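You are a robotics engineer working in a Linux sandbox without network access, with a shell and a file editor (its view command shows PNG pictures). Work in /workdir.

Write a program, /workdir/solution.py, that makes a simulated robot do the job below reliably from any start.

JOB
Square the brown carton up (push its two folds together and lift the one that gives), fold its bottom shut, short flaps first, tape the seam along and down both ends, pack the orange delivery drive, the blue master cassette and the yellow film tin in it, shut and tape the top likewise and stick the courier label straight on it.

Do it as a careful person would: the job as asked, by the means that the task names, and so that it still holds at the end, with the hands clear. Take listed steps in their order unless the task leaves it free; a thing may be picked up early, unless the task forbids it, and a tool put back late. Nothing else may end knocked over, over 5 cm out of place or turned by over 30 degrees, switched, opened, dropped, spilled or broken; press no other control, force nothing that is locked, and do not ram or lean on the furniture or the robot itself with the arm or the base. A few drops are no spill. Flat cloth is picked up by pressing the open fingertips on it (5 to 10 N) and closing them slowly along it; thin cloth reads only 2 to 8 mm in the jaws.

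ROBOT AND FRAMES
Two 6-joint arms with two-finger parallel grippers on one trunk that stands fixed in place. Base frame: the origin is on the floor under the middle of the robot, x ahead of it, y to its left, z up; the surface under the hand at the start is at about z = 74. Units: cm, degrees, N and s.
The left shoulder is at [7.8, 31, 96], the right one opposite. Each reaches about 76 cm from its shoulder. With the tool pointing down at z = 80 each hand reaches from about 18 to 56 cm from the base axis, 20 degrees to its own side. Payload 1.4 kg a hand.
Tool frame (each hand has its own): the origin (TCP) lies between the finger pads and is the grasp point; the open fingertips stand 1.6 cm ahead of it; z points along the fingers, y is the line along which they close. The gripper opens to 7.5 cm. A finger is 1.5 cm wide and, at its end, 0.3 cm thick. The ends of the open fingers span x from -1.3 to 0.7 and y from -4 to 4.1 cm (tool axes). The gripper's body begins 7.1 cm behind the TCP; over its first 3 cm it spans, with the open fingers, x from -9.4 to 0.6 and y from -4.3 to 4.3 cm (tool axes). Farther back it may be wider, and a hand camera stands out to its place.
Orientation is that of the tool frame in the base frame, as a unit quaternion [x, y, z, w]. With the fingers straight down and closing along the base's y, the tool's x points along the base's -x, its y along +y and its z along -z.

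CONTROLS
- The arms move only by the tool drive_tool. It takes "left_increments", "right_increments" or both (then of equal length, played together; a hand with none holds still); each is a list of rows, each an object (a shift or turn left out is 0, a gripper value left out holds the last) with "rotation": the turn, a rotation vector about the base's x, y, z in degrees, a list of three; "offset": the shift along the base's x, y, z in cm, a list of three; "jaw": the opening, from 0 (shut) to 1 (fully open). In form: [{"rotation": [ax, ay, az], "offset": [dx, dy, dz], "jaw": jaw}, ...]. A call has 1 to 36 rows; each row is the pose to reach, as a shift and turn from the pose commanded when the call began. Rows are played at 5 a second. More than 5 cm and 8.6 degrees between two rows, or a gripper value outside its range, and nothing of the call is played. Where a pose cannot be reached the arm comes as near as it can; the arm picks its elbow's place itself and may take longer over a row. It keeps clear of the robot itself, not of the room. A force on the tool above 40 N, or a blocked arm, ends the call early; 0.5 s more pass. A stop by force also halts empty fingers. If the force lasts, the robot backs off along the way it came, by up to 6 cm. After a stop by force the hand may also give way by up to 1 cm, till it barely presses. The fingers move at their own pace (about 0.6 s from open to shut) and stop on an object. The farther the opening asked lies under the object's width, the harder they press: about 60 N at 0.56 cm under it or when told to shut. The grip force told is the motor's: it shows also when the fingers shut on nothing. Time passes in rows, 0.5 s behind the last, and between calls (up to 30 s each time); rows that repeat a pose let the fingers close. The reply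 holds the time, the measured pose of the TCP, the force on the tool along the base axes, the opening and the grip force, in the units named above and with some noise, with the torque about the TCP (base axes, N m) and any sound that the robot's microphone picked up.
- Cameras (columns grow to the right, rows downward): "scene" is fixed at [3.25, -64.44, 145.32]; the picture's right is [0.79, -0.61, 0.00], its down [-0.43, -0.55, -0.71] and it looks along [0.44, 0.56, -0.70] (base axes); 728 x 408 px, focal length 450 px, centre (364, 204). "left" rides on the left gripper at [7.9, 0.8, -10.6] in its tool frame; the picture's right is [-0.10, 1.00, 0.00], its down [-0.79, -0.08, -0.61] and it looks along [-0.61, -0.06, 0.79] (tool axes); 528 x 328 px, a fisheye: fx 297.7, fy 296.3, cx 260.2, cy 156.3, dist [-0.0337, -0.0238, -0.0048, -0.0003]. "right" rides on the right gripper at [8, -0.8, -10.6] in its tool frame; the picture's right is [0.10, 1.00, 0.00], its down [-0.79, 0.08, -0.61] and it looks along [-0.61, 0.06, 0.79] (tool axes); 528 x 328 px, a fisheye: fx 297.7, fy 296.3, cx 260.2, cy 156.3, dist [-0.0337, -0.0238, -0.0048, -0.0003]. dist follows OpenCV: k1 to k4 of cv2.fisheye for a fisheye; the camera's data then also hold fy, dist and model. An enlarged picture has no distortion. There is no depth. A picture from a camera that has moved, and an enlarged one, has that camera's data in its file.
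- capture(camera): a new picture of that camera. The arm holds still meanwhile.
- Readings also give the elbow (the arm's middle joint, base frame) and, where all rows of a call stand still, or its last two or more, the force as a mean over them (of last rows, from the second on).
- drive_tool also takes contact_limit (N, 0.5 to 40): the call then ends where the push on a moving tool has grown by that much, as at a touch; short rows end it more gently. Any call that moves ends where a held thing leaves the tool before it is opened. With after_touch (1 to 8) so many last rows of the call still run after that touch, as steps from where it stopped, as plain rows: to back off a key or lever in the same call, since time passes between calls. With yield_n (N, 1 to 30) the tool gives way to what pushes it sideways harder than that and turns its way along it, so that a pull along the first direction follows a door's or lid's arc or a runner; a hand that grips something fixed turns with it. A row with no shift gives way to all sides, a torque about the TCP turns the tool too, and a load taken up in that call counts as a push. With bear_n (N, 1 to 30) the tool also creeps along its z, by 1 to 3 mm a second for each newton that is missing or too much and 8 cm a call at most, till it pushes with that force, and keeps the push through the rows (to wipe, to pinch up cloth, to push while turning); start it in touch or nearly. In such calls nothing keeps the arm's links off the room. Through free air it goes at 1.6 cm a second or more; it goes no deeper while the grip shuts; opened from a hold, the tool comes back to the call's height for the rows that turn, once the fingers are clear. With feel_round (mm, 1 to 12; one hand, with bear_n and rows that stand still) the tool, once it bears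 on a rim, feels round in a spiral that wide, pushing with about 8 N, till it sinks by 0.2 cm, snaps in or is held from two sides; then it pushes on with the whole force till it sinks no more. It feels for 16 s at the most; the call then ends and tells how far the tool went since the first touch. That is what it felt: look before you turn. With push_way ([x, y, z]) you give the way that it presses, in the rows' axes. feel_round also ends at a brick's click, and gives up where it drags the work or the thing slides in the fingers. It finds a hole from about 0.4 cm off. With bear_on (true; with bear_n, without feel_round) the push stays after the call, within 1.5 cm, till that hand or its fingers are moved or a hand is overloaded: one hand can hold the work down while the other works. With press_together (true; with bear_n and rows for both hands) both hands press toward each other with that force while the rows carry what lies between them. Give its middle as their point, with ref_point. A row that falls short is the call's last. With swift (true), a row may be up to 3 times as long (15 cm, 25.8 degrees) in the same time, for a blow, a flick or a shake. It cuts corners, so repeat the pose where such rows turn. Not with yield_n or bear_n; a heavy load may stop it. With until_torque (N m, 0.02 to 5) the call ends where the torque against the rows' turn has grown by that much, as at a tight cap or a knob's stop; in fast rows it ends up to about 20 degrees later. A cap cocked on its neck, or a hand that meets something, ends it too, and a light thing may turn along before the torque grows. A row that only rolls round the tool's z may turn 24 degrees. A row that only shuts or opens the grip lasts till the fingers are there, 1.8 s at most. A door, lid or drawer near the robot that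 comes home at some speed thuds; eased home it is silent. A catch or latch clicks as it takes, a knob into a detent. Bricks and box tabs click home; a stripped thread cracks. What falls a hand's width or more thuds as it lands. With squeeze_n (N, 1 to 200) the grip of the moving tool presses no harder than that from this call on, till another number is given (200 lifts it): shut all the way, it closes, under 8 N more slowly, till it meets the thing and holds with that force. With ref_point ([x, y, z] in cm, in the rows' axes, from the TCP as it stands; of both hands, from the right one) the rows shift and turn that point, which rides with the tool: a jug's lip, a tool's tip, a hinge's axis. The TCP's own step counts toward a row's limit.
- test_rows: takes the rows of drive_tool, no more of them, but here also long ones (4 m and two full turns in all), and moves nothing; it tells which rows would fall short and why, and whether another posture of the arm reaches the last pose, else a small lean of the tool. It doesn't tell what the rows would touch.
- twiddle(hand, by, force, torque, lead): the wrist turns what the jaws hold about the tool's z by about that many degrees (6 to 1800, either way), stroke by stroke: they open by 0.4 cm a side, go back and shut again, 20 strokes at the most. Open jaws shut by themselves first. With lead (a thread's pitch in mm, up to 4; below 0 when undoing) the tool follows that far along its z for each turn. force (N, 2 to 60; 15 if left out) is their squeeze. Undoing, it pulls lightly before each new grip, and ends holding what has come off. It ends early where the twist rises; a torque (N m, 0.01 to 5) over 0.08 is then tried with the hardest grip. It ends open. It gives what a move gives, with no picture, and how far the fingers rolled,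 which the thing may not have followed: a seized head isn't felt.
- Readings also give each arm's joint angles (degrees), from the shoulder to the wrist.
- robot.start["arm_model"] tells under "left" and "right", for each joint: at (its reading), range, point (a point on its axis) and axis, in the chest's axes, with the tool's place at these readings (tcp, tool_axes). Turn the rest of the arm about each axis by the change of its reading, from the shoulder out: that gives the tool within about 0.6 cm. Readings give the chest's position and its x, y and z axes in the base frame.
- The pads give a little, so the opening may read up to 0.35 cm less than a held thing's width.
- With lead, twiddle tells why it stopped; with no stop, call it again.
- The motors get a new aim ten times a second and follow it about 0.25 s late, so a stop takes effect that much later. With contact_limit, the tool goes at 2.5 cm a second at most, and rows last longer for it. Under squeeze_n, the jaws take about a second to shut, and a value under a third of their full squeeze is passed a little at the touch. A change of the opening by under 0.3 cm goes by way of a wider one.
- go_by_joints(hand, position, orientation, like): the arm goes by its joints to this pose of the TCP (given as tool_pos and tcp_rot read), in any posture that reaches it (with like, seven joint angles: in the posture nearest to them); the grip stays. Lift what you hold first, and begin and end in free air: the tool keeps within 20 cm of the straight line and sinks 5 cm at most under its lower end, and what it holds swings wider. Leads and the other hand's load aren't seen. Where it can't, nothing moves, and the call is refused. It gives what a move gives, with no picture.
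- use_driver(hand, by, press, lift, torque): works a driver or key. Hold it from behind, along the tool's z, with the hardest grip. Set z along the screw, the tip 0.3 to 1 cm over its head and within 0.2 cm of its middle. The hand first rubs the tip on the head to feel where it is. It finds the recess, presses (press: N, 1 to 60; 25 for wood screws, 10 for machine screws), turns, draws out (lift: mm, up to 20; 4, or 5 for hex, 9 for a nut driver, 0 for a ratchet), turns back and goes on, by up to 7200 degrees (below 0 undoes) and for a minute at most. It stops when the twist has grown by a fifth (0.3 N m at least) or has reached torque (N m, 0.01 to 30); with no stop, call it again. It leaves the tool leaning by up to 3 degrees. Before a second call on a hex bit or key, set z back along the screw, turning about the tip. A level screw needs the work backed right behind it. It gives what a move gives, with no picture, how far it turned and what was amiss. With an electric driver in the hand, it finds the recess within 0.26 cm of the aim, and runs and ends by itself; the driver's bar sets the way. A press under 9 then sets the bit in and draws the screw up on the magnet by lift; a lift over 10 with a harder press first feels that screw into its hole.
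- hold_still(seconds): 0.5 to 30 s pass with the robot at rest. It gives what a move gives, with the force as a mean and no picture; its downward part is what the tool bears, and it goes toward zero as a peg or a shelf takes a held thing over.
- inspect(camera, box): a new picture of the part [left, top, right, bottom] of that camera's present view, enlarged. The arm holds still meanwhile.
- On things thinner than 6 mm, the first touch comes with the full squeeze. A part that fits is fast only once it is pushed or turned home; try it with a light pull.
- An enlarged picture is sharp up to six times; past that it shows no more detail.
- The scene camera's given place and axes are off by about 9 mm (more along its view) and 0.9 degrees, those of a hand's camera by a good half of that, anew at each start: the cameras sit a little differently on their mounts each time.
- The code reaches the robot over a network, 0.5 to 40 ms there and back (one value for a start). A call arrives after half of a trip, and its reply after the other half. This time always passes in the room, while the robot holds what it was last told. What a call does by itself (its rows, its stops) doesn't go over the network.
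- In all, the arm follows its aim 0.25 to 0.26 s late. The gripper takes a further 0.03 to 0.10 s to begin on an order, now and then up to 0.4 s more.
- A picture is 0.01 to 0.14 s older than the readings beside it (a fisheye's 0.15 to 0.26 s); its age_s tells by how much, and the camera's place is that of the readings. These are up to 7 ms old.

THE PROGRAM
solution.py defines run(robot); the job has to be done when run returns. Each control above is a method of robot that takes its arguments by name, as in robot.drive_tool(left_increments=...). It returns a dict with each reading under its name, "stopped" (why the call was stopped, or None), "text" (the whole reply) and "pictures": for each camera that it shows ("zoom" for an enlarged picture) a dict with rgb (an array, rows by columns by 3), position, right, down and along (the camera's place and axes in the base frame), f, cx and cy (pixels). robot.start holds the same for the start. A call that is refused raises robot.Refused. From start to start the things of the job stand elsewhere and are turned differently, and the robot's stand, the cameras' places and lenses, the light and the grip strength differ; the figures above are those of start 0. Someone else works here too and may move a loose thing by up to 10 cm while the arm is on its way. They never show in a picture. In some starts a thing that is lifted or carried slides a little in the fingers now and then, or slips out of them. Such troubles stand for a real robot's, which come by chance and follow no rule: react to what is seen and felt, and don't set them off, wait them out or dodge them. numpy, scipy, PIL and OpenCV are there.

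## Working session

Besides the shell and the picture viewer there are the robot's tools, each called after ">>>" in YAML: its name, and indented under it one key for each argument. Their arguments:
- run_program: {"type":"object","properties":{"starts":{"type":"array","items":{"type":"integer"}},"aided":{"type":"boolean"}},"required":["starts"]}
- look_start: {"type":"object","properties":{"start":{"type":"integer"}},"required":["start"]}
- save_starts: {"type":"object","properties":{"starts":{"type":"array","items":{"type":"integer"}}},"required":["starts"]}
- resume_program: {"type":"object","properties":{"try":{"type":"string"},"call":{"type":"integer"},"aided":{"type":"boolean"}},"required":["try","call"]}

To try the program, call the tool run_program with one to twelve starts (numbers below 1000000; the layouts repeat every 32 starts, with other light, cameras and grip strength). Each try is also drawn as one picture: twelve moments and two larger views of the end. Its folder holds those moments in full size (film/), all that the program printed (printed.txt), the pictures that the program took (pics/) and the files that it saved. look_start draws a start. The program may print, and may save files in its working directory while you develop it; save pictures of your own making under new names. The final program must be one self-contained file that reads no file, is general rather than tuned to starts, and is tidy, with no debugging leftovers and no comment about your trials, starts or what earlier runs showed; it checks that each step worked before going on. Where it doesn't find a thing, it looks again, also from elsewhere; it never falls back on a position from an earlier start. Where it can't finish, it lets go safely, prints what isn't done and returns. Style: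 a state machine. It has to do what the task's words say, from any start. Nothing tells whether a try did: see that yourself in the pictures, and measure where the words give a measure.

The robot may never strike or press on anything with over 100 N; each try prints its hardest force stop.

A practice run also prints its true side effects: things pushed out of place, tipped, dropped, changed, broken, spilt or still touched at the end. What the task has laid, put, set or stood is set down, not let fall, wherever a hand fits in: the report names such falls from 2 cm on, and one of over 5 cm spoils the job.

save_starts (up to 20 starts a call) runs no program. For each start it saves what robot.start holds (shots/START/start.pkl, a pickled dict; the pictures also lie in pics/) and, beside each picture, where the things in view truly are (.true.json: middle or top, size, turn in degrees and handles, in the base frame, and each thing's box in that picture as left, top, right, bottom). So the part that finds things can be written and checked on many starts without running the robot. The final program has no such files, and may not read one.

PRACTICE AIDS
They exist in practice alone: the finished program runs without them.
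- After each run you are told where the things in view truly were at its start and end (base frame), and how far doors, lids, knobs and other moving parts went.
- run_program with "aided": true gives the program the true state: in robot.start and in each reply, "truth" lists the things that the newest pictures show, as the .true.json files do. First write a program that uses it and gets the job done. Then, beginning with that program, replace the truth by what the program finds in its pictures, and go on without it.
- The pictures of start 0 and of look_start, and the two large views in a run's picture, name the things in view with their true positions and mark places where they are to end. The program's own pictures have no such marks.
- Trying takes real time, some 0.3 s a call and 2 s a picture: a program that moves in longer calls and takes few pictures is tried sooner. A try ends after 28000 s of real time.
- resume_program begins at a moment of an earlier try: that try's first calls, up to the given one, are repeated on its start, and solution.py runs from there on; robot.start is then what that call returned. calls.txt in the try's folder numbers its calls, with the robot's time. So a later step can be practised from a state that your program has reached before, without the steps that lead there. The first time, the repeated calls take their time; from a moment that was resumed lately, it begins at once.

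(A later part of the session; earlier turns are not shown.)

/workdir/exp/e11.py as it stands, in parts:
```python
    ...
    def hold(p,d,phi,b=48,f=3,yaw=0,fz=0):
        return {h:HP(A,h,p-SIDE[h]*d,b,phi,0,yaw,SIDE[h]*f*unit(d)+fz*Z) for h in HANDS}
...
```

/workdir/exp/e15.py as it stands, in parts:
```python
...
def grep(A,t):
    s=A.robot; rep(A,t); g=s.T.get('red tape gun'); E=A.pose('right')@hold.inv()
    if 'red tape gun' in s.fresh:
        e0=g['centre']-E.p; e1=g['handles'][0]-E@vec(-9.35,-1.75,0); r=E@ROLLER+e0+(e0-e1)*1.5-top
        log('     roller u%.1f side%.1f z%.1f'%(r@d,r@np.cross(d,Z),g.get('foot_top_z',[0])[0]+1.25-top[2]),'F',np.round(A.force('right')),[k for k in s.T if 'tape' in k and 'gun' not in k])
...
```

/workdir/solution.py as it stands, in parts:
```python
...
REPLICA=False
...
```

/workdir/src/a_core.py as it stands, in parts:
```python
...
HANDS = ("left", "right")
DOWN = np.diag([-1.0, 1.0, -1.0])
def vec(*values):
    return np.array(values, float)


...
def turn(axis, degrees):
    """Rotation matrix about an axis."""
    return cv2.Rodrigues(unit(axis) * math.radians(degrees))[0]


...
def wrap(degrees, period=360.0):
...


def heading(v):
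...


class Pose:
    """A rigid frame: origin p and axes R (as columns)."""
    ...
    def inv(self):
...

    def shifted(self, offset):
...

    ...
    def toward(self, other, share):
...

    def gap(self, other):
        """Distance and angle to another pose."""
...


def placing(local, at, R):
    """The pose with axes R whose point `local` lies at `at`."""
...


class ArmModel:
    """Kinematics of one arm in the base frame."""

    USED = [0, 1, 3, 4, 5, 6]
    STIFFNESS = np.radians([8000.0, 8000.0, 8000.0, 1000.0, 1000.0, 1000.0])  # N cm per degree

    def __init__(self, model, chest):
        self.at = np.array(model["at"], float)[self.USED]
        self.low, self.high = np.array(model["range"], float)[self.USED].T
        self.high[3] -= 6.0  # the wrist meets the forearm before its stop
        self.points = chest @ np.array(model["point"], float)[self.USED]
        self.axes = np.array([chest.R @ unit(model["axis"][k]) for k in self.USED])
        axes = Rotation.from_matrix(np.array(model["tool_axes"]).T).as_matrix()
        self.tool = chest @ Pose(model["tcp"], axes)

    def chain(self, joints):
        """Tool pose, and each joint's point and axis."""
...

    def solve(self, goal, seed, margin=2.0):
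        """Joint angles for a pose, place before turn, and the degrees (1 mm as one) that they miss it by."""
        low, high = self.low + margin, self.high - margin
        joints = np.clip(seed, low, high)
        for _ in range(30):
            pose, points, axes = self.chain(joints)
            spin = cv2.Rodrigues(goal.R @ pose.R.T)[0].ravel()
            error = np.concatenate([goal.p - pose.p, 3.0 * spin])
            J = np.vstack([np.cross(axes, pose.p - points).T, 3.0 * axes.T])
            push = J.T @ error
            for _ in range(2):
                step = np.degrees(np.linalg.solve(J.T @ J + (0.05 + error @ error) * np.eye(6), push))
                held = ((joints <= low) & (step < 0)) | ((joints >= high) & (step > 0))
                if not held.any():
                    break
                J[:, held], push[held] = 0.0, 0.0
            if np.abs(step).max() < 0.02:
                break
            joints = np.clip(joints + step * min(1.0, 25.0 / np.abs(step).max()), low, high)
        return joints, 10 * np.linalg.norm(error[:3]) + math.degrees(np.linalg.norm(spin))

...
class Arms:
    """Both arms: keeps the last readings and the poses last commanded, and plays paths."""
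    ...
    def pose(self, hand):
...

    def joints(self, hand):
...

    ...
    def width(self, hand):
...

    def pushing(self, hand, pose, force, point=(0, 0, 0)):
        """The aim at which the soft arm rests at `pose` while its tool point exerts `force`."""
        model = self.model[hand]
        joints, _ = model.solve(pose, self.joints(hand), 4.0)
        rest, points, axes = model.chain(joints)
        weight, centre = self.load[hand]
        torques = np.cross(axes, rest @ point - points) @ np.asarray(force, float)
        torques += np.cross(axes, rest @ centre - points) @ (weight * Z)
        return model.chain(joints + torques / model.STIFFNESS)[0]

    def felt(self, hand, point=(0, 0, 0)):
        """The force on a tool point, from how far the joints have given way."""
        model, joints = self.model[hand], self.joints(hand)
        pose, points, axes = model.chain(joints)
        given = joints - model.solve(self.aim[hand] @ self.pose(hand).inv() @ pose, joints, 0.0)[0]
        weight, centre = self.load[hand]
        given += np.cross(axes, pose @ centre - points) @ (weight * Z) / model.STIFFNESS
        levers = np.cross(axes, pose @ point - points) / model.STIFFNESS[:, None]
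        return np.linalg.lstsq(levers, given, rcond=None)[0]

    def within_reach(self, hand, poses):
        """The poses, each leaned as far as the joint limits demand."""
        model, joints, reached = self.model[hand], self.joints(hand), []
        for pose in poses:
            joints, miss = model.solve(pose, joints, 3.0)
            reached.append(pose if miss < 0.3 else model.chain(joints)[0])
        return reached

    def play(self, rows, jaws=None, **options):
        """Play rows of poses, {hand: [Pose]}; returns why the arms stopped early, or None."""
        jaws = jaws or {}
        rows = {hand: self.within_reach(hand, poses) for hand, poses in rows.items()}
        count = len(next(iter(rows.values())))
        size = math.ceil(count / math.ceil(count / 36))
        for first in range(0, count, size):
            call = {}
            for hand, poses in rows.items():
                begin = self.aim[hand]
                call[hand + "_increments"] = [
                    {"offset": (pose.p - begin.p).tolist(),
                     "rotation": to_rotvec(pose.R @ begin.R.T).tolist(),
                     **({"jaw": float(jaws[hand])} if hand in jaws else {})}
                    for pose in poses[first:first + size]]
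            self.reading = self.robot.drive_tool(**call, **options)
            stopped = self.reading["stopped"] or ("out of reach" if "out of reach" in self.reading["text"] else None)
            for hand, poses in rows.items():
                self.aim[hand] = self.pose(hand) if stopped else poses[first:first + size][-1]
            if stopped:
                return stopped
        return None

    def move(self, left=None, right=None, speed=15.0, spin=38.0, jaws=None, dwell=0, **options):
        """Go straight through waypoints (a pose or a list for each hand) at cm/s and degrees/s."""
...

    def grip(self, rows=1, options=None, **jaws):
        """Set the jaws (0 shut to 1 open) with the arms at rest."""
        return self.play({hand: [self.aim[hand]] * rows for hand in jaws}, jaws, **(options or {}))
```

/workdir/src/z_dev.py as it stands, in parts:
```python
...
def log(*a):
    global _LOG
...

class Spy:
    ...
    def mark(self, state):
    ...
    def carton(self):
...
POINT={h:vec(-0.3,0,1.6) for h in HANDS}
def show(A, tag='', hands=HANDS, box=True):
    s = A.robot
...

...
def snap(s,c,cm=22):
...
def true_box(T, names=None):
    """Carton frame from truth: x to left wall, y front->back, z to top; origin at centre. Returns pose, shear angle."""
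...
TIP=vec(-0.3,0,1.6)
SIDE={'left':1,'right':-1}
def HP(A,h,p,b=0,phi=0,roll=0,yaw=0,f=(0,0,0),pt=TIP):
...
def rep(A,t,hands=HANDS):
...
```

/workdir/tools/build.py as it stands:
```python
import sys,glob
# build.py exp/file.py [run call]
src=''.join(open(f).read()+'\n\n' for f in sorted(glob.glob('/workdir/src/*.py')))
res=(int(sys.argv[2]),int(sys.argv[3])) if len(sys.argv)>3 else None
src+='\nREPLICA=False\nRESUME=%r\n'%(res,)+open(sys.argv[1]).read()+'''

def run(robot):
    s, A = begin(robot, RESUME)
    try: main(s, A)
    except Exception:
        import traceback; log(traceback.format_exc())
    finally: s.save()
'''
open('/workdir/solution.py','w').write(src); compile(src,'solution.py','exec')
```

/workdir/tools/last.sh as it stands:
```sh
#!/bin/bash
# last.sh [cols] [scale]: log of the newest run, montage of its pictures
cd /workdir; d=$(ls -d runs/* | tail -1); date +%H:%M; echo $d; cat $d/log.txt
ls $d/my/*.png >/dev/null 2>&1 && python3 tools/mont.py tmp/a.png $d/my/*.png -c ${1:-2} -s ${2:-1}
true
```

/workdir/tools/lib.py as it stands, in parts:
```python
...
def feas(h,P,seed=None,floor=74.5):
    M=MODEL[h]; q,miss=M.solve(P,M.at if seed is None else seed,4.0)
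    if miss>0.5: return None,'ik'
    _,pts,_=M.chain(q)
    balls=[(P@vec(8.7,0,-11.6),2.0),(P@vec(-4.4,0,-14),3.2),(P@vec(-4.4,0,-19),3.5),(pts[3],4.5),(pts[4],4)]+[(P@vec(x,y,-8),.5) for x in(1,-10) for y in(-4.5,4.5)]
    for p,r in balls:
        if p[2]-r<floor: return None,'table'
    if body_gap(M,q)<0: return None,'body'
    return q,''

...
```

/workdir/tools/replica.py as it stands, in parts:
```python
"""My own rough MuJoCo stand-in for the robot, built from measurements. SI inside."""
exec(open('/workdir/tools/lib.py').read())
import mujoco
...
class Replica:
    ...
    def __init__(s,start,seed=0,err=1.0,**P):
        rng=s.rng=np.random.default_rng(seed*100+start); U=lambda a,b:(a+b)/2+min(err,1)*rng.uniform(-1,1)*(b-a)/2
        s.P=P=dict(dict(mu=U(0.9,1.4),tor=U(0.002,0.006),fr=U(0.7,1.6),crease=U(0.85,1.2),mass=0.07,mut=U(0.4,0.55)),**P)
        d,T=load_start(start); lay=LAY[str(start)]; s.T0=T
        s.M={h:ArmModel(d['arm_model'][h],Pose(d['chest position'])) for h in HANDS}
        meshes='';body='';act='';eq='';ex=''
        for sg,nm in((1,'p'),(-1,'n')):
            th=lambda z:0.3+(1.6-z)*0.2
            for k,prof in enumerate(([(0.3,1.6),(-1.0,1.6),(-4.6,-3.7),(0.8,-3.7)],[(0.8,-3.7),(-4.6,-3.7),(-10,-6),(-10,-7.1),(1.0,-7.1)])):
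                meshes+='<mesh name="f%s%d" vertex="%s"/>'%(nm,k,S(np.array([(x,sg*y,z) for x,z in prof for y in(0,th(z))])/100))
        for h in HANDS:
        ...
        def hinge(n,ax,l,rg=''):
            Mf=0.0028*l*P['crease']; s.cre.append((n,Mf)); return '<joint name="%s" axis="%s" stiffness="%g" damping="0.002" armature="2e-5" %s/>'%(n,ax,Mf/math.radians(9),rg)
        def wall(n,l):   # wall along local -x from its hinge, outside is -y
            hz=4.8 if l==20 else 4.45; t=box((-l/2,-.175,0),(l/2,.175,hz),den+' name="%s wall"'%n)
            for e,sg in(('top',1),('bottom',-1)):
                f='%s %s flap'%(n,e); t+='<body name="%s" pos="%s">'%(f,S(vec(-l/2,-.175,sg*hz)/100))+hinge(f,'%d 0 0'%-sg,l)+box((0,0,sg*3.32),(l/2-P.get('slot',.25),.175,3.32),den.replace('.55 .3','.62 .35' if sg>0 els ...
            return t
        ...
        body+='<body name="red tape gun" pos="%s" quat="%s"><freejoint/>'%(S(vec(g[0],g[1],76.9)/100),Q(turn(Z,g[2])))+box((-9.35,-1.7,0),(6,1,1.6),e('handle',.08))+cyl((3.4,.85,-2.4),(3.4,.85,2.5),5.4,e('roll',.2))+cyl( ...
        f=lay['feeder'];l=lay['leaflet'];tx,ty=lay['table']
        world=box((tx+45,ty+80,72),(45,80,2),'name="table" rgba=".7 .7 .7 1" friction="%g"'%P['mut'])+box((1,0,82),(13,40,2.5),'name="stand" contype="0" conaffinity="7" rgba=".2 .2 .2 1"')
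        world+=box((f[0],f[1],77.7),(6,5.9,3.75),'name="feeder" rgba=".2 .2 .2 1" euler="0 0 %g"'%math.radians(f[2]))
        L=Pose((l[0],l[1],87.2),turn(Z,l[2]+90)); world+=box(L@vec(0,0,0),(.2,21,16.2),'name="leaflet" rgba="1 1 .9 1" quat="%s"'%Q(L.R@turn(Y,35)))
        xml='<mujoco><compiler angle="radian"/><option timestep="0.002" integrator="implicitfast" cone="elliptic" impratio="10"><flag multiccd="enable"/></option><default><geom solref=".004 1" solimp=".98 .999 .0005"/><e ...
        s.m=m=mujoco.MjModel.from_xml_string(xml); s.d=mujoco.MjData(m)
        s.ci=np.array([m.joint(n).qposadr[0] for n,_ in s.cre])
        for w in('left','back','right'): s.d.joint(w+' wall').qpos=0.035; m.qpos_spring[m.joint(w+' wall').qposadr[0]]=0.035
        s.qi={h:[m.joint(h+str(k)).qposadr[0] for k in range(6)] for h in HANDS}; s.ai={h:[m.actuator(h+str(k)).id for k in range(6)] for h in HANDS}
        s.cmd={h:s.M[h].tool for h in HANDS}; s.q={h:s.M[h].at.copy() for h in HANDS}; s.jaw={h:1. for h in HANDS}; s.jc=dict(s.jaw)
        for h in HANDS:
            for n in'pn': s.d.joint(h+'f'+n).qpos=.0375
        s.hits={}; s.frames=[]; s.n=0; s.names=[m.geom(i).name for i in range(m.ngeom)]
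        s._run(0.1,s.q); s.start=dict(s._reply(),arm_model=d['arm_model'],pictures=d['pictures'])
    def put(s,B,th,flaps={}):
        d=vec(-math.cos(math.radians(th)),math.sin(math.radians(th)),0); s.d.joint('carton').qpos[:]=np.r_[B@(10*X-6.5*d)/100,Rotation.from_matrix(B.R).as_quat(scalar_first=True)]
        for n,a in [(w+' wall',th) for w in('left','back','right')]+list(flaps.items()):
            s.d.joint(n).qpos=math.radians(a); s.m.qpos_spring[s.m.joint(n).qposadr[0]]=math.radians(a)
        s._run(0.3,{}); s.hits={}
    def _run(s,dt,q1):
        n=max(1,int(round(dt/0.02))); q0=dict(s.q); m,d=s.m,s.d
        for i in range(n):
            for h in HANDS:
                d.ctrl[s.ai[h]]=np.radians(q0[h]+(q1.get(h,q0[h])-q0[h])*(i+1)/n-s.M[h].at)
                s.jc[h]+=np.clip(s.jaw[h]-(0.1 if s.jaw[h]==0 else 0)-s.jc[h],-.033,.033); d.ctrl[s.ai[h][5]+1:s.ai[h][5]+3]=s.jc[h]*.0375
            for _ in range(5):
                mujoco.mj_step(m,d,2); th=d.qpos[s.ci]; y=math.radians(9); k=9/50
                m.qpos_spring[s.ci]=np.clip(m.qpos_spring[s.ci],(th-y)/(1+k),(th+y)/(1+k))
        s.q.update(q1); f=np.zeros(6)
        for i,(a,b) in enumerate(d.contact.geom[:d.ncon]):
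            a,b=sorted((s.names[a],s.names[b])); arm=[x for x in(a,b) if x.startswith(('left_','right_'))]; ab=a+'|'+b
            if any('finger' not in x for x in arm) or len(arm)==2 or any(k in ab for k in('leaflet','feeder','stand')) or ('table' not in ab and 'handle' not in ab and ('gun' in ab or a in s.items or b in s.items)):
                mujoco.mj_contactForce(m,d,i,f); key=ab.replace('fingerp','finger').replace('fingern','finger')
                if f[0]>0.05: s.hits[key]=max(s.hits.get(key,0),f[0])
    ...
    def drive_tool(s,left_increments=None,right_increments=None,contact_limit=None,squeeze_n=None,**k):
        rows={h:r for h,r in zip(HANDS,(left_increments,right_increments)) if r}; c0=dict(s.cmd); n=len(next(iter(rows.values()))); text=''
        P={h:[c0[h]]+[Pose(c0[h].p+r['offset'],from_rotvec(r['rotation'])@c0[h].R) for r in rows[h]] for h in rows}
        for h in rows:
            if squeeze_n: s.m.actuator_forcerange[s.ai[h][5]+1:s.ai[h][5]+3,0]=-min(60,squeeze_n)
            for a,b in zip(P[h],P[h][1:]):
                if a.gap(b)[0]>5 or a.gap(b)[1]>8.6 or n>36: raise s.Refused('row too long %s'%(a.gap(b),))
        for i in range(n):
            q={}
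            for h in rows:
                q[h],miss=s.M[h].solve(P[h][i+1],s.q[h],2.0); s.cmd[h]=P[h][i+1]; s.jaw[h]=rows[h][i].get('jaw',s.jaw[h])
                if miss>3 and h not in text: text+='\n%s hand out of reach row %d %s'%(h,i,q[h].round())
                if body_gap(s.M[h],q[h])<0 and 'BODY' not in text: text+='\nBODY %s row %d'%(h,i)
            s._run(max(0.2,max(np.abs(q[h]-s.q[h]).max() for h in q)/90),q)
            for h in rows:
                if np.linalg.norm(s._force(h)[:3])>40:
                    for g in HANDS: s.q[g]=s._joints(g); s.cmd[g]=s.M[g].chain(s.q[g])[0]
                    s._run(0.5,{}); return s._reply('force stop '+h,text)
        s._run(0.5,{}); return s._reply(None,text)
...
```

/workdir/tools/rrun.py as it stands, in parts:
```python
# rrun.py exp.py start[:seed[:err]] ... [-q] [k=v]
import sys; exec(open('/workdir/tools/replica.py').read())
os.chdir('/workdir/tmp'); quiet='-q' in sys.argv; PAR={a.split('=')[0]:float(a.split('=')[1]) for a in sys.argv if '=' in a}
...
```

```bash
cd /workdir
cat > exp/gun.py <<'EOF'
ROLLER=vec(14.1,-5,0); hold=Pose((-6.3,-1.7,0.0),turn(Y,-30)@turn(Z,180)@DOWN); pt=hold.inv()@ROLLER
def gun_setup(s,A,held=False):
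    global B,d,top,v,yw
    B,th=true_box(s.T,s.fresh); yw=wrap(heading(B.R[:,0]),180); d=-(turn(Z,yw)@X); top=B.p+4.98*Z; v=np.cross(d,Z)
    if held: A.load['right']=(4.7,hold.inv()@vec(1.5,0,0)); POINT['right']=pt
def GR(a):
    ca,sa=math.cos(math.radians(a)),math.sin(math.radians(a)); gx=-Z*ca-d*sa; gy=-d*ca+Z*sa; return np.array([gx,gy,np.cross(gx,gy)]).T
def GP(A,u,z,a,f=(0,0,0),side=0):
    POINT['right']=pt
    return A.pushing('right',placing(ROLLER,top+u*d+z*Z+side*v,GR(a))@hold,f[0]*d+f[1]*v+f[2]*Z,pt)
def where(A): r=A.pose('right')@pt-top; return vec(r@d,r@v,r[2])
def give(A):
    M=A.model['right']; P,pts,ax=M.chain(A.joints('right')); J=np.cross(ax,P@pt-pts)@np.array([d,v,Z]).T
    return np.radians(J.T@(J/M.STIFFNESS[:,None]))
def grep(A,t):
    s=A.robot; s.mark({'aim': {h: (A.aim[h].p, A.aim[h].R) for h in HANDS}}); g=s.T.get('red tape gun'); E=A.pose('right')@hold.inv(); f=A.felt('right',pt); x=''
    if 'red tape gun' in s.fresh:
        e0=g['centre']-E.p; e1=g['handles'][0]-E@vec(-9.35,-1.75,0); r=E@ROLLER+e0+(e0-e1)*1.5-top
        x='true %.1f,%.1f,%.1f'%(r@d,r@v,g.get('foot_top_z',[0])[0]+1.25-top[2])
    log('#%d %s at %.1f,%.1f,%.1f'%(s.n,t,*where(A)),x,'a%.0f F%.1f,%.1f,%.1f w%.2f'%(math.degrees(math.atan2(-E.R[:,0]@d,-E.R[2,0])),f@d,f@v,f[2],A.width('right')),s.carton().replace(' r-0','').replace(' r0','').replace(' p-180','').replace(' p180','').split(' top')[0])
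def step(A,u,z,a,f,side=0,t='',speed=5):
    A.move(right=GP(A,u,z,a,f,side),speed=speed,spin=25); F=vec(*f)+np.linalg.solve(give(A),vec(u,side,z)-where(A)); grep(A,t+'[%.1f,%.1f,%.1f]'%tuple(F)); return F
def LP(A,u,z,f,side=0,phi=25,yaw=0): return HP(A,'left',top+u*d+z*Z+side*v,0,phi,0,yw+yaw,-f*Z)
EOF
cat exp/gun.py - > exp/e17.py <<'EOF'
def main(s,A):
    gun_setup(s,A)
    A.move(**{h:HP(A,h,top+SIDE[h]*1.3*v,28,15,0,yw,-6*Z) for h in HANDS},speed=4); rep(A,'shut'); r=A.pose('right')@TIP
    A.move(left=A.aim['left'].shifted(vec(0,3,8)),right=HP(A,'right',r,52,10,0,yw,f=-8*Z))
    A.move(left=LP(A,5,6.5,0,1.8),jaws={'left':0.5})
    A.move(left=[LP(A,5,4,0,1.5),LP(A,5,2.5,5,0.4),LP(A,5,0.6,8),LP(A,5,0.6,18)],speed=4); rep(A,'press')
    A.move(right=A.aim['right'].shifted(vec(0,-8,6)))
    G=Pose((48.7,-35.6,76.9),turn(Z,4)); h0=Pose((-6.3,-1.7,0.0),turn(Y,-30)@DOWN)
    A.move(right=(G@h0).shifted(12*Z),jaws={'right':0.6})
    A.move(right=G@h0,speed=8); A.grip(right=0)
    A.move(right=[A.pushing('right',Pose(G.p,turn(Z,y))@h0,3*Z,h0.inv()@vec(1.5,0,0)) for y in(4,20,35,50,62)]); A.move(right=Pose(G.p,turn(Z,62))@h0); A.grip(right=0.6)
    G=A.pose('right')@h0.inv(); log(G.p,heading(G.R[:,0]),s.T['red tape gun']); g=s.T['red tape gun']; G=Pose(g['centre'],turn(Z,g['yaw'])); p=G@hold.p+11*Z
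    A.move(right=[A.aim['right'].shifted(11*Z)]+[Pose(p,turn(Z,y)@DOWN) for y in(20,-30,-80)]+[(G@hold).shifted(11*Z)]); show(A,'over',['right'],0)
    A.move(right=G@hold,speed=8); A.grip(right=0); show(A,'held',['right'],0); snap(s,G.p,15); gun_setup(s,A,True)
    A.move(right=[A.pushing('right',(G@hold).shifted(z*Z),(0,0,0)) for z in(1,18)],speed=10); grep(A,'up')
    A.move(right=[GP(A,-15,3,20,side=-12),GP(A,-14.5,-4.5,5)]); grep(A,'before'); snap(s,top+8*Z,25)
    F=vec(0,0,0)
    for k in range(2): F=step(A,-13.5,-4.5,5,F,t='trim')
    for f in (0.5,1.5,2.5,3.5):
        F=step(A,-11.6,-4.5,5,(f,F[1],F[2]),t='f%.1f'%f)
    for z in (-3.5,-2.5,-1.5):
        F=step(A,where(A)[0],z,5,(3.5,F[1],F[2]),t='z%.1f'%z)
EOF
python3 tools/build.py exp/e17.py 26 84
```

```text
(no output)
```

>>> resume_program:
  try: "026_start7"
  call: 84
  aided: true

```text
start 7: the program ran to its end; ended at 176 s after 24 calls; force stops 0; side effects: cc carton back bottom is still touched; cc carton front bottom is still touched; cc gun is still touched; picture: runs/027_start7/film.png
truly, at the start (base frame, cm): brown carton middle [38.5, -2.8, 74.2], turned -79.0 degrees; orange delivery drive middle [51.6, 28.0, 75.0], turned -88.0 degrees; brown carton inside top [34.4, -3.6, 80.8], turned -79.0 degrees; blue master cassette middle [37.4, 24.3, 74.8], turned -139.0 degrees; yellow film tin middle [60.0, 6.1, 75.0], turned -176.0 degrees; courier label middle [59.3, 22.2, 81.5], turned -86.0 degrees; brown carton front bottom flap middle [30.5, -4.3, 74.2], turned to 0.0 degrees (shut 90.0, open 0.0); brown carton back bottom flap middle [32.9, -17.1, 75.0], turned to 0.0 degrees (shut 90.0, open 0.0); brown carton left bottom flap middle [30.2, -0.8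, 74.8], turned to 0.0 degrees (shut 90.0, open 0.0); brown carton back wall middle [40.9, -15.5, 75.0], turned to 178.0 degrees (shut 90.0, open 0.0); brown carton left wall middle [37.8, 0.7, 74.8], turned to 2.0 degrees (shut 90.0, open 0.0); brown carton right bottom flap middle [34.0, -20.4, 74.4], turned to -0.0 degrees (shut 90.0, open 0.0); brown carton right wall middle [41.6, -19.0, 74.4], turned to 2.0 degrees (shut 90.0, open 0.0); brown carton front top flap middle [46.5, -1.2, 74.2], turned to 0.0 degrees (shut 90.0, open 0.0); brown carton left top flap middle [45.4, 2.1, 74.8], turned to 0.0 degrees (shut 90.0, open 0.0); brown carton back top flap middle [48.9, -14.0, 75.0], turned to 0.0 degrees (shut 90.0, open 0.0)
truly, at the end (base frame, cm): brown carton middle [46.8, -2.0, 85.4], turned 160.0 degrees; orange delivery drive middle [51.6, 28.0, 75.0], turned -88.0 degrees; brown carton inside top [44.5, -8.2, 89.6], turned 160.0 degrees; blue master cassette middle [37.4, 24.3, 74.8], turned -139.0 degrees; yellow film tin middle [60.0, 6.1, 75.0], turned -176.0 degrees; courier label middle [59.3, 22.2, 81.5], turned -86.0 degrees; brown carton front bottom flap middle [45.6, -5.1, 90.4], turned to 86.9 degrees (shut 90.0, open 0.0); red tape gun middle [43.5, -54.3, 86.2], turned 39.0 degrees; brown carton back bottom flap middle [42.8, -11.2, 90.2], turned to 90.4 degrees (shut 90.0, open 0.0); brown carton back wall middle [41.6, -14.3, 85.4], turned to 92.5 degrees (shut 90.0, open 0.0); brown carton left bottom flap middle [50.7, -10.4, 89.8], turned to 90.4 degrees (shut 90.0, open 0.0); brown carton right top flap middle [34.7, -4.6, 77.6], turned to -0.0 degrees (shut 90.0, open 0.0); brown carton front top flap middle [46.8, -2.0, 77.3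], turned to 0.4 degrees (shut 90.0, open 0.0); brown carton left wall middle [53.8, -11.7, 85.4], turned to 87.5 degrees (shut 90.0, open 0.0); brown carton back top flap middle [41.6, -14.3, 77.3], turned to 1.0 degrees (shut 90.0, open 0.0); brown carton left top flap middle [53.8, -11.7, 77.7], turned to -0.0 degrees (shut 90.0, open 0.0)
truly, parts that move: brown carton front bottom flap turns from 90 (shut) to 0 (open) degrees: 0 at the start, -1.4 to 90.4 on the way, 86.9 at the end; brown carton back bottom flap turns from 90 (shut) to 0 (open) degrees: 0 at the start, -1.4 to 90.4 on the way, 90.4 at the end; brown carton left bottom flap turns from 90 (shut) to 0 (open) degrees: 0 at the start, 0 to 152.9 on the way, 90.4 at the end; brown carton back wall turns from 90 (shut) to 0 (open) degrees: 178 at the start, 91.3 to 178 on the way, 92.5 at the end; brown carton left wall turns from 90 (shut) to 0 (open) degrees: 2 at the start, 2 to 88.7 on the way, 87.5 at the end; brown carton right bottom flap turns from 90 (shut) to 0 (open) degrees: -0 at the start, -0 to 153.1 on the way, 90.1 at the end; brown carton right wall turns from 90 (shut) to 0 (open) degrees: 2 at the start, 2 to 88.7 on the way, 87.5 at the end; brown carton front top flap turns from 90 (shut) to 0 (open) degrees: 0 at the start, 0 to 3.3 on the way, 0.4 at the end
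```

```bash
cd /workdir && tools/last.sh 2 0.9
```

```text
04:39
runs/027_start7
#85 shut L[-0.2,-1.6,-5.5] F0,1,8| R[-0.3,1.4,-5.8] F-2,-2,10| box 44.2,-8.1,85.4 y-110 r0 p180 th88 bot 90/90/90/90
#88 press L[-5.7,-0.6,-5.5] F-1,1,19| R[-0.3,1.9,-5.8] F-1,-2,8| box 44.3,-7.9,85.4 y-110 r0 p180 th88 bot 90/90/85/90 top 0/0/3/-1
[ 48.62 -35.74  76.52] 62.079121795113814 {'name': 'red tape gun', 'centre': [48.9, -35.4, 76.9], 'size': [30.7, 12.5, 5.8], 'yaw': 62.0, 'tilt': 0, 'foot_top_z': [74.0, 79.8], 'handles': [[46.0, -44.5, 76.9]]}
#96 t141 over R 47.6,-41.2,86.1 r1 F0,0,-1 w4.5|  
#98 t144 held R 47.8,-41.2,75.7 r0 F0,0,1 w2.2|  
#100 up at -21.0,-10.5,4.6 true -20.7,-10.5,2.0 a95 F-0.2,0.7,0.1 w2.19 box 44.2,-8.1,85.4 y-110 th88 bot 90/90/86/90
#101 before at -20.7,14.9,28.6 true -21.5,15.4,5.6 a172 F-1.1,2.5,1.6 w2.19 box 44.2,-8.1,85.4 y-110 th88 bot 90/90/86/90
#103 trim[110.9,-188.8,-96.0] at -19.7,14.6,28.2 true -20.4,15.1,5.5 a170 F0.5,-2.1,-0.8 w2.19 box 44.2,-8.1,85.4 y-110 th88 bot 90/90/86/90
#105 trim[88.0,-132.5,-110.8] at -1.0,-11.1,-6.5 true -1.9,-11.4,-17.3 a-92 F0.1,1.0,2.5 w2.19 box 44.2,-8.1,85.4 y-110 th88 bot 90/90/86/90
#106 f0.5[-27.5,-140.1,-51.8] at 3.0,-23.2,-29.3 true -11.7,-21.3,-18.3 a-21 F-1.4,0.1,11.7 w2.19 box 44.2,-8.2,85.4 y-110 th88 bot 90/90/86/90
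#107 f1.5[39.6,-102.4,40.4] at -25.4,-46.4,-20.9 true -26.7,-34.1,-6.7 a24 F-0.4,-0.8,-1.5 w2.19 box 44.2,-8.2,85.4 y-110 th88 bot 90/90/86/90
REFUSED drive_tool row 14 steps farther than a row can; nothing moved
Traceback (most recent call last):
  File "solution.py", line 438, in run
    try: main(s, A)
         ~~~~^^^^^^
  File "solution.py", line 431, in main
    F=step(A,-11.6,-4.5,5,(f,F[1],F[2]),t='f%.1f'%f)
  File "solution.py", line 410, in step
    A.move(right=GP(A,u,z,a,f,side),speed=speed,spin=25); F=vec(*f)+np.linalg.solve(give(A),vec(u,side,z)-where(A)); grep(A,t+'[%.1f,%.1f,%.1f]'%tuple(F)); return F
    ~~~~~~^^^^^^^^^^^^^^^^^^^^^^^^^^^^^^^^^^^^^^^^^^^^^^
  File "solution.py", line 221, in move
    return self.play(rows, jaws, **options)
           ~~~~~~~~~^^^^^^^^^^^^^^^^^^^^^^^
  File "solution.py", line 196, in play
    self.reading = self.robot.drive_tool(**call, **options)
                   ~~~~~~~~~~~~~~~~~~~~~^^^^^^^^^^^^^^^^^^^
  File "solution.py", line 309, in call
    try: r = f(**k)
             ~^^^^^
Refused: row 14 steps farther than a row can; nothing moved
```

View /workdir/tmp/a.png

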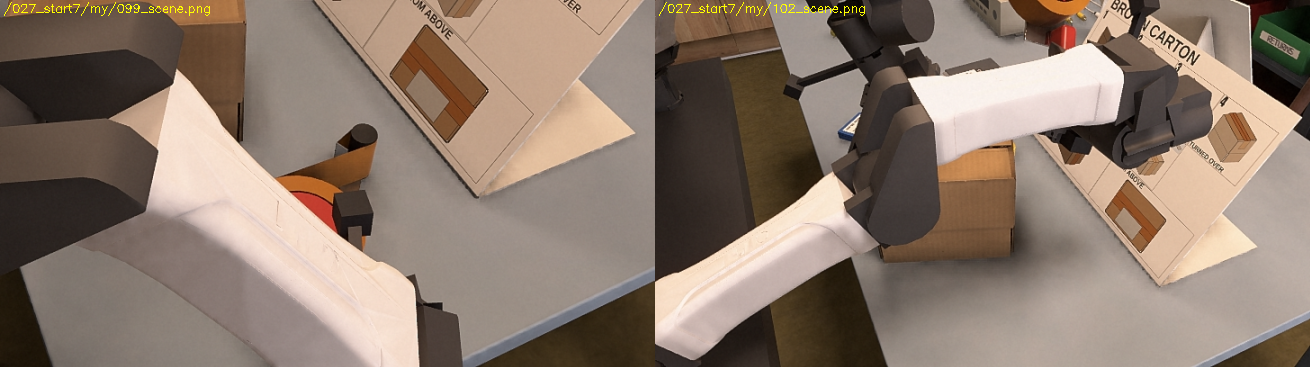

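```bash
cd /workdir && python3 - <<'EOF'
f='/workdir/src/a_core.py'; s=open(f).read()
a=s.index('    def solve(self, goal, seed'); b=s.index('        for _ in range(30):')
s=s[:a]+'''    def posture(self, goal):
        """Joint angles for a pose in closed form, whatever the joints' ranges."""
        wrist, base = goal @ self.WRIST, self.points[0]
        swing = heading(wrist - base)
        plane = turn(Z, swing)
        x, _, z = (plane.T @ goal.R).T
        pitch = heading((z[0], -z[2]))
        level = turn(Y, pitch) @ -Z
        roll = heading((level @ x, np.cross(level, x) @ z))
        out, _, up = plane.T @ (wrist - base) - self.SHOULDER - self.CUFF * turn(Y, pitch) @ X
        upper, fore = self.UPPER, math.hypot(*self.FORE)
        bend = math.acos(np.clip((out ** 2 + up ** 2 - upper ** 2 - fore ** 2) / (2 * upper * fore), -1, 0.995))
        lift = heading((up, out)) - heading((upper + fore * math.cos(bend), fore * math.sin(bend)))
        elbow = math.degrees(bend) + heading(self.FORE)
        return vec(swing, lift, elbow, pitch - lift - elbow + 90, math.degrees(math.acos(np.clip(z[1], -1, 1))), roll)

    def solve(self, goal, margin=3.0):
        """Joint angles for a pose, place before turn, and the degrees (1 mm as one) that they miss it by."""
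        low, high = self.low + margin, self.high - margin
        joints = np.clip(self.posture(goal), low, high)
'''+s[b:]
s=s.replace("""  # N cm per degree
""","""  # N cm per degree
    SHOULDER, UPPER, FORE, CUFF, WRIST = (2.0, 0.0, 4.09), 26.4, (24.5, 6.0), 7.4, (-4.39, 0.0, -16.62)
""")
s=s.replace("model.solve(pose, self.joints(hand), 4.0)","model.solve(pose, 4.0)").replace("@ pose, joints, 0.0)[0]","@ pose, 0.0)[0]")
a=s.index('    def within_reach'); b=s.index('        count = len(next')
s=s[:a]+'''    def within_reach(self, hand, pose):
        """The pose, leaned as far as the joint limits demand."""
        joints, miss = self.model[hand].solve(pose)
        return pose if miss < 0.3 else self.model[hand].chain(joints)[0]

    def playable(self, rows):
        """The rows brought within reach, and split where a step would be too long."""
        steps = {hand: [self.aim[hand]] for hand in rows}
        for poses in zip(*rows.values()):
            ends = {hand: (steps[hand][-1], self.within_reach(hand, pose)) for hand, pose in zip(rows, poses)}
            parts = max(1, math.ceil(np.max([np.divide(a.gap(b), (4.9, 8.4)) for a, b in ends.values()])))
            for hand, (a, b) in ends.items():
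                steps[hand] += [a.toward(b, (k + 1) / parts) for k in range(parts)]
        return {hand: poses[1:] for hand, poses in steps.items()}

    def play(self, rows, jaws=None, **options):
        """Play rows of poses, {hand: [Pose]}; returns why the arms stopped early, or None."""
        jaws = jaws or {}
        rows = self.playable(rows)
'''+s[b:]
s=s.replace('''    def grip(self''','''    def swing(self, hand, *goals):
        """Waypoints from the present aim through the goals, with the joints turning evenly."""
        model, path = self.model[hand], [self.aim[hand]]
        for goal in goals:
            begin = path[-1]
            first, last = model.solve(begin)[0], model.solve(goal)[0]
            for share in np.arange(1, 8) / 8:
                pose = model.chain(first + share * (last - first))[0]
                path.append(Pose(begin.p + share * (goal.p - begin.p), pose.R))
            path.append(goal)
        return path[1:]

    def grip(self''')
open(f,'w').write(s)
f='/workdir/tools/lib.py'; s=open(f).read(); s=s.replace("M.solve(P,M.at if seed is None else seed,4.0)","M.solve(P,4.0)"); open(f,'w').write(s)
f='/workdir/tools/replica.py'; s=open(f).read(); s=s.replace("solve(P[h][i+1],s.q[h],2.0)","solve(P[h][i+1],2.0)")
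s=s.replace("Mf=0.0028*l*P['crease']; s.cre.append((n,Mf)); return '<joint name=\"%s\" axis=\"%s\" stiffness=\"%g\" damping=\"0.002\" armature=\"2e-5\" %s/>'%(n,ax,Mf/math.radians(9),rg)",
"Mf=(0.0205*9/16 if 'flap' in n else 0.0028)*l*P['crease']; s.cre.append((n,Mf)); return '<joint name=\"%s\" axis=\"%s\" stiffness=\"%g\" damping=\"0.01\" armature=\"2e-4\" %s/>'%(n,ax,Mf/math.radians(9),rg or 'range=\"-2.74 %g\"'%(1.58 if l==20 else 2.74))")
s=s.replace("""m.qpos_spring[s.ci]=np.clip(m.qpos_spring[s.ci],(th-y)/(1+k),(th+y)/(1+k))""","""s.rest=np.maximum(s.rest,0.64*th-0.2); m.qpos_spring[s.ci]=np.where(s.isflap,np.clip(s.rest,th-0.28,th+0.28),np.clip(m.qpos_spring[s.ci],(th-y)/(1+k),(th+y)/(1+k)))""")
s=s.replace("""        for w in('left','back','right'): s.d.joint""","""        s.isflap=np.array(['flap' in n for n,_ in s.cre]); s.rest=np.zeros(len(s.cre))
        for w in('left','back','right'): s.d.joint""")
s=s.replace("s.m.qpos_spring[s.m.joint(n).qposadr[0]]=math.radians(a)\n","s.m.qpos_spring[s.m.joint(n).qposadr[0]]=math.radians(a); s.rest[[c[0] for c in s.cre].index(n)]=math.radians(a)\n")
s=s.replace("P.get('slot',.25)","P.get('slot',.3)").replace("tor=U(0.002,0.006)","tor=U(0.0005,0.0015)")
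open(f,'w').write(s)
EOF
cat exp/gun.py - > exp/e17.py <<'EOF'
def main(s,A):
    if REPLICA:
        A.move(**{h:HP(A,h,vec(44,-8+SIDE[h]*6,97),40,15,0,-20) for h in HANDS},jaws={'left':0,'right':0}); s._r.put(Pose((44.2,-8.2,85.5),turn(Z,-20)@turn(X,180)),88,{'left bottom flap':88,'right bottom flap':88,'front bottom flap':45,'back bottom flap':45}); A.grip(left=0,right=0)
    gun_setup(s,A)
    if REPLICA:
        A.move(**{h:[HP(A,h,top+SIDE[h]*3*v+3.5*Z,36,15,0,yw,-3*Z-SIDE[h]*3*v),HP(A,h,top+SIDE[h]*1.3*v,28,15,0,yw,-9*Z)] for h in HANDS},speed=4); rep(A,'shut'); r=A.pose('right')@TIP
        A.move(left=A.aim['left'].shifted(vec(0,3,8)),right=HP(A,'right',r,52,10,0,yw,f=-9*Z))
        A.move(left=LP(A,5,6.5,0,1.8),jaws={'left':0.5})
        A.move(left=[LP(A,5,4,0,1.5),LP(A,5,2.5,5,0.4),LP(A,5,0,8),LP(A,5,0,22)],speed=4); rep(A,'press')
        A.move(right=A.aim['right'].shifted(vec(0,-8,6)))
        G=Pose((48.7,-35.6,76.9),turn(Z,4)); h0=Pose((-6.3,-1.7,0.0),turn(Y,-30)@DOWN)
        A.move(right=(G@h0).shifted(12*Z),jaws={'right':0.6})
        A.move(right=G@h0,speed=8); A.grip(right=0)
        A.move(right=[A.pushing('right',Pose(G.p,turn(Z,y))@h0,3*Z,h0.inv()@vec(1.5,0,0)) for y in(4,20,35,50,62)]); A.move(right=Pose(G.p,turn(Z,62))@h0); A.grip(right=0.6)
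        G=A.pose('right')@h0.inv(); g=s.T['red tape gun']; G=Pose(g['centre'],turn(Z,g['yaw'])); p=G@hold.p+11*Z
        A.move(right=A.swing('right',A.aim['right'].shifted(11*Z),(G@hold).shifted(11*Z))); show(A,'over',['right'],0)
        A.move(right=G@hold,speed=8); A.grip(right=0); show(A,'held',['right'],0); snap(s,G.p,15)
    else: A.move(left=LP(A,5,0.6,23),speed=4)
    gun_setup(s,A,True); P=A.aim['right']
    A.move(right=[A.pushing('right',P.shifted(z*Z),(0,0,0)) for z in(1,18)],speed=10); grep(A,'up')
    A.move(right=A.swing('right',GP(A,-15,0,10,side=-18))+[GP(A,-14.5,-4.5,5)]); grep(A,'before'); snap(s,top+8*Z,25)
    F=vec(0,0,0)
    for k in range(2): F=np.clip(step(A,-13.5,-4.5,5,F,t='trim'),-4,4)
    for f in (0.5,1.5,2.5,3.5):
        F=np.clip(step(A,-11.6,-4.5,5,(f,F[1],F[2]),t='f%.1f'%f),-4,4)
    for z in (-3.5,-2.5,-1.5):
        F=np.clip(step(A,where(A)[0],z,5,(3.5,F[1],F[2]),t='z%.1f'%z),-6,6)
EOF
python3 tools/rrun.py exp/e17.py 7
```

```text
== 7 mu 1.15 tor 0.001 fr 1.15 crease 1.02 mass 0.07 mut 0.475
#3 shut L[-1.2,-1.7,-5.2] F-1,1,11| R[-0.1,1.3,-5.2] F-1,-1,11| box 44.3,-8.5,85.4 y-110 r0 p-180 th87 bot 90/90/90/90
#6 press L[-5.5,-0.5,-5.2] F-1,1,23| R[-0.1,1.3,-5.2] F0,0,9| box 44.3,-8.5,85.4 y-110 r0 p-180 th87 bot 90/90/89/90
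#14 t32 over R 47.6,-41.1,86.2 r1 F0,1,-1 w4.5|  
#16 t35 held R 47.7,-41.3,75.5 r0 F0,0,0 w2.0|  
#17 up at -20.6,-10.1,5.3 true -20.6,-10.3,-89.2 a98 F-0.1,0.4,0.5 w2.00 box 44.3,-8.6,85.4 y-110 th87 bot 90/90/90/90
#18 before at -14.9,0.6,-3.9 true -14.8,0.7,-89.2 a6 F-0.2,0.4,0.5 w2.00 box 44.3,-8.6,85.4 y-110 th87 bot 90/90/90/90
#19 trim[0.2,0.2,-0.9] at -14.3,0.2,-3.9 true -14.2,0.4,-89.2 a6 F-0.1,0.0,0.9 w2.00 box 44.3,-8.6,85.4 y-110 th87 bot 90/90/90/90
#20 trim[0.3,0.3,-1.5] at -13.9,0.1,-4.1 true -13.8,0.3,-89.2 a6 F-0.2,-0.2,1.6 w2.00 box 44.3,-8.6,85.4 y-110 th87 bot 90/90/89/90
  #21 HIT gun_roller|left wall 0.5
#21 f0.5[0.6,0.2,-1.0] at -11.7,-0.1,-4.7 true -11.6,-0.0,-89.2 a5 F-0.5,-0.1,1.0 w2.00 box 44.3,-8.6,85.4 y-110 th87 bot 90/90/90/90
  #22 HIT gun_roller|left wall 1.4
#22 f1.5[1.6,0.2,-0.5] at -11.7,-0.1,-4.7 true -11.6,0.0,-89.2 a5 F-1.5,-0.1,0.5 w2.00 box 44.3,-8.5,85.4 y-110 th87 bot 90/90/89/90
  #23 HIT gun_roller|left wall 2.4
#23 f2.5[2.6,0.1,-0.2] at -11.7,-0.1,-4.7 true -11.6,0.0,-89.2 a5 F-2.5,-0.1,0.3 w2.00 box 44.3,-8.5,85.4 y-110 th87 bot 90/90/89/90
  #24 HIT gun_roller|left wall 3.4
#24 f3.5[3.6,0.2,-0.1] at -11.7,-0.1,-4.6 true -11.6,0.0,-89.2 a5 F-3.5,-0.2,0.3 w2.00 box 44.3,-8.5,85.4 y-110 th87 bot 90/90/90/90
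  #25 HIT gun_roller|left wall 3.2
#25 z-3.5[3.3,0.7,-1.6] at -11.7,0.1,-2.9 true -11.6,0.3,-89.2 a5 F-3.4,-0.7,1.8 w2.00 box 44.3,-8.5,85.4 y-110 th87 bot 90/90/90/90
  #26 HIT gun_roller|left wall 3.4
#26 z-2.5[3.5,0.5,-1.3] at -11.7,0.1,-2.6 true -11.6,0.2,-89.2 a5 F-3.6,-0.5,1.4 w2.00 box 44.2,-8.5,85.4 y-110 th87 bot 90/90/90/90
  #27 HIT gun_roller|left wall 3.3
#27 z-1.5[3.5,0.6,-1.5] at -11.7,0.0,-1.4 true -11.6,0.2,-89.2 a5 F-3.5,-0.6,1.6 w2.00 box 44.2,-8.5,85.4 y-110 th87 bot 90/90/90/90
```

View /workdir/tmp/a.png

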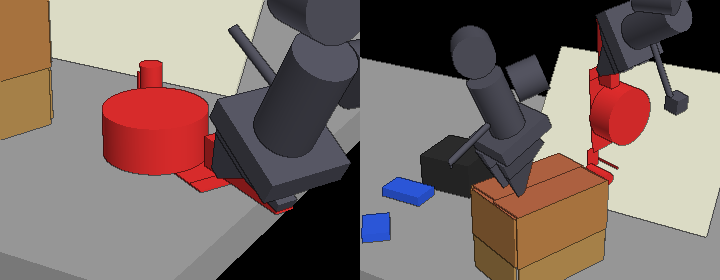

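```bash
cd /workdir && python3 tools/build.py exp/e17.py 27 98
```

```text
(no output)
```

>>> resume_program:
  try: "027_start7"
  call: 98
  aided: true

```text
start 7: the program ran to its end; ended at 164 s after 13 calls; force stops 0; side effects: cc carton back bottom is still touched; cc carton front bottom is still touched; cc gun is still touched; picture: runs/028_start7/film.png
truly, at the start (base frame, cm): brown carton middle [38.5, -2.8, 74.2], turned -79.0 degrees; orange delivery drive middle [51.6, 28.0, 75.0], turned -88.0 degrees; brown carton inside top [34.4, -3.6, 80.8], turned -79.0 degrees; blue master cassette middle [37.4, 24.3, 74.8], turned -139.0 degrees; yellow film tin middle [60.0, 6.1, 75.0], turned -176.0 degrees; courier label middle [59.3, 22.2, 81.5], turned -86.0 degrees; brown carton front bottom flap middle [30.5, -4.3, 74.2], turned to 0.0 degrees (shut 90.0, open 0.0); brown carton back bottom flap middle [32.9, -17.1, 75.0], turned to 0.0 degrees (shut 90.0, open 0.0); brown carton left bottom flap middle [30.2, -0.8, 74.8], turned to 0.0 degrees (shut 90.0, open 0.0); brown carton back wall middle [40.9, -15.5, 75.0], turned to 178.0 degrees (shut 90.0, open 0.0); brown carton left wall middle [37.8, 0.7, 74.8], turned to 2.0 degrees (shut 90.0, open 0.0); brown carton right bottom flap middle [34.0, -20.4, 74.4], turned to -0.0 degrees (shut 90.0, open 0.0); brown carton right wall middle [41.6, -19.0, 74.4], turned to 2.0 degrees (shut 90.0, open 0.0); brown carton front top flap middle [46.5, -1.2, 74.2], turned to 0.0 degrees (shut 90.0, open 0.0); brown carton left top flap middle [45.4, 2.1, 74.8], turned to 0.0 degrees (shut 90.0, open 0.0); brown carton back top flap middle [48.9, -14.0, 75.0], turned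 to 0.0 degrees (shut 90.0, open 0.0)
truly, at the end (base frame, cm): brown carton middle [46.8, -2.0, 85.4], turned 160.0 degrees; orange delivery drive middle [51.6, 28.0, 75.0], turned -88.0 degrees; brown carton inside top [44.5, -8.2, 89.6], turned 160.0 degrees; blue master cassette middle [37.4, 24.3, 74.8], turned -139.0 degrees; yellow film tin middle [60.0, 6.1, 75.0], turned -176.0 degrees; courier label middle [59.3, 22.2, 81.5], turned -86.0 degrees; brown carton right bottom flap middle [37.7, -5.9, 89.8], turned to 90.1 degrees (shut 90.0, open 0.0); brown carton front bottom flap middle [45.6, -5.1, 90.4], turned to 87.4 degrees (shut 90.0, open 0.0); brown carton right wall middle [34.6, -4.6, 85.4], turned to 87.5 degrees (shut 90.0, open 0.0); brown carton back bottom flap middle [42.8, -11.2, 90.2], turned to 90.4 degrees (shut 90.0, open 0.0); red tape gun middle [59.2, -13.5, 102.8], turned -28.0 degrees; brown carton back wall middle [41.6, -14.3, 85.4], turned to 92.5 degrees (shut 90.0, open 0.0); brown carton left bottom flap middle [50.7, -10.4, 89.8], turned to 90.4 degrees (shut 90.0, open 0.0); brown carton right top flap middle [34.7, -4.6, 77.6], turned to -0.0 degrees (shut 90.0, open 0.0); brown carton front top flap middle [46.8, -2.0, 77.3], turned to 0.4 degrees (shut 90.0, open 0.0); brown carton left wall middle [53.7, -11.7, 85.4], turned to 87.5 degrees (shut 90.0, open 0.0)
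truly, parts that move: brown carton front bottom flap turns from 90 (shut) to 0 (open) degrees: 0 at the start, 0 to 90.4 on the way, 87.4 at the end; brown carton back bottom flap turns from 90 (shut) to 0 (open) degrees: 0 at the start, 0 to 90.4 on the way, 90.4 at the end; brown carton left bottom flap turns from 90 (shut) to 0 (open) degrees: 0 at the start, 0 to 90.4 on the way, 90.4 at the end; brown carton back wall turns from 90 (shut) to 0 (open) degrees: 178 at the start, 92.4 to 178 on the way, 92.5 at the end; brown carton left wall turns from 90 (shut) to 0 (open) degrees: 2 at the start, 2 to 87.6 on the way, 87.5 at the end; brown carton right bottom flap turns from 90 (shut) to 0 (open) degrees: -0 at the start, -0 to 90.1 on the way, 90.1 at the end; brown carton right wall turns from 90 (shut) to 0 (open) degrees: 2 at the start, 2 to 87.6 on the way, 87.5 at the end; brown carton front top flap turns from 90 (shut) to 0 (open) degrees: 0 at the start, 0 to 3.3 on the way, 0.4 at the end
```

```bash
cd /workdir && tools/last.sh 2 0.9
```

```text
04:44
runs/028_start7
#100 up at -20.6,-10.4,4.4 true -20.4,-10.7,1.7 a95 F-0.5,1.1,-0.1 w2.19 box 44.2,-8.1,85.4 y-110 th88 bot 90/90/87/90
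#101 before at -15.0,0.3,-3.9 true -14.1,0.8,-4.2 a6 F-0.6,0.6,1.1 w2.19 box 44.2,-8.2,85.4 y-110 th88 bot 90/90/87/90
#103 trim[0.1,-0.2,0.4] at -13.6,0.0,-4.6 true -13.0,0.3,-5.0 a5 F-0.3,0.6,-0.3 w2.19 box 44.2,-8.2,85.4 y-110 th88 bot 90/90/87/90
#104 trim[0.2,-0.4,0.7] at -13.7,0.0,-4.6 true -13.0,0.4,-4.8 a5 F-0.3,0.7,-0.6 w2.19 box 44.2,-8.2,85.4 y-110 th88 bot 90/90/87/90
#105 f0.5[0.8,-0.3,0.4] at -12.3,0.1,-4.3 true -11.8,0.3,-4.7 a6 F-0.7,0.2,-0.4 w2.19 box 44.2,-8.2,85.4 y-110 th88 bot 90/90/87/90
#106 f1.5[1.7,-0.4,0.3] at -12.2,0.1,-4.3 true -11.6,0.2,-4.6 a6 F-1.8,0.3,-0.2 w2.19 box 44.2,-8.2,85.4 y-110 th88 bot 90/90/87/90
#107 f2.5[2.6,-0.4,0.0] at -12.0,0.1,-4.3 true -11.6,0.1,-4.6 a5 F-2.6,0.3,0.1 w2.19 box 44.2,-8.2,85.4 y-110 th88 bot 90/90/87/90
  #108 heard: rip
#108 f3.5[3.6,-0.3,-0.1] at -11.9,0.0,-4.4 true -11.6,0.2,-4.7 a5 F-3.6,0.2,0.3 w2.19 box 44.2,-8.2,85.4 y-110 th88 bot 90/90/87/90
#109 z-3.5[3.3,0.3,-1.2] at -11.8,-0.1,-3.1 true -11.7,0.1,-3.4 a5 F-3.7,-0.0,1.5 w2.19 box 44.2,-8.2,85.4 y-110 th88 bot 90/90/87/90
#110 z-2.5[3.6,0.0,-0.4] at -11.8,-0.1,-2.9 true -11.6,0.1,-3.1 a5 F-3.9,0.4,0.6 w2.19 box 44.2,-8.2,85.4 y-110 th88 bot 90/90/87/90
#111 z-1.5[3.5,0.0,-0.5] at -11.9,0.0,-1.4 true -11.7,0.2,-1.9 a5 F-3.6,-0.1,0.8 w2.19 box 44.2,-8.2,85.4 y-110 th88 bot 90/90/87/90
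```

```bash
cd /workdir
cat exp/gun.py - > exp/e18.py <<'EOF'
def main(s,A):
    gun_setup(s,A,True); F=vec(0,0,0)
    F=step(A,-11.9,-0.2,5,(3.5,0,0),t='z0')
    F=step(A,-11.9,0.3,5,(1.2,0,0),t='ease')
    for u,z in ((-11.5,1),(-11,1.6),(-10.5,2)): F=step(A,u,z,7,(1.2,0,0.5),t='over')
    snap(s,top-10*d,7)
    for f in (3,7): F=np.clip(step(A,-9,1.5,8,(0.5,0,-f),t='down'),-4,4)
    for u in (-7,-5): F=np.clip(step(A,u,where(A)[2],10,(F[0],F[1],-7),t='u%d'%u),-4,4)
    snap(s,top-8*d,8)
    A.move(left=[LP(A,5,0.6,0),LP(A,5,7,0,2)],speed=8); grep(A,'left off')
    A.move(left=LP(A,3,8,0,14,35,-70)); s.capture(camera='left'); snap(s,top-2*d,12)
EOF
python3 tools/build.py exp/e18.py 28 111
```

```text
(no output)
```

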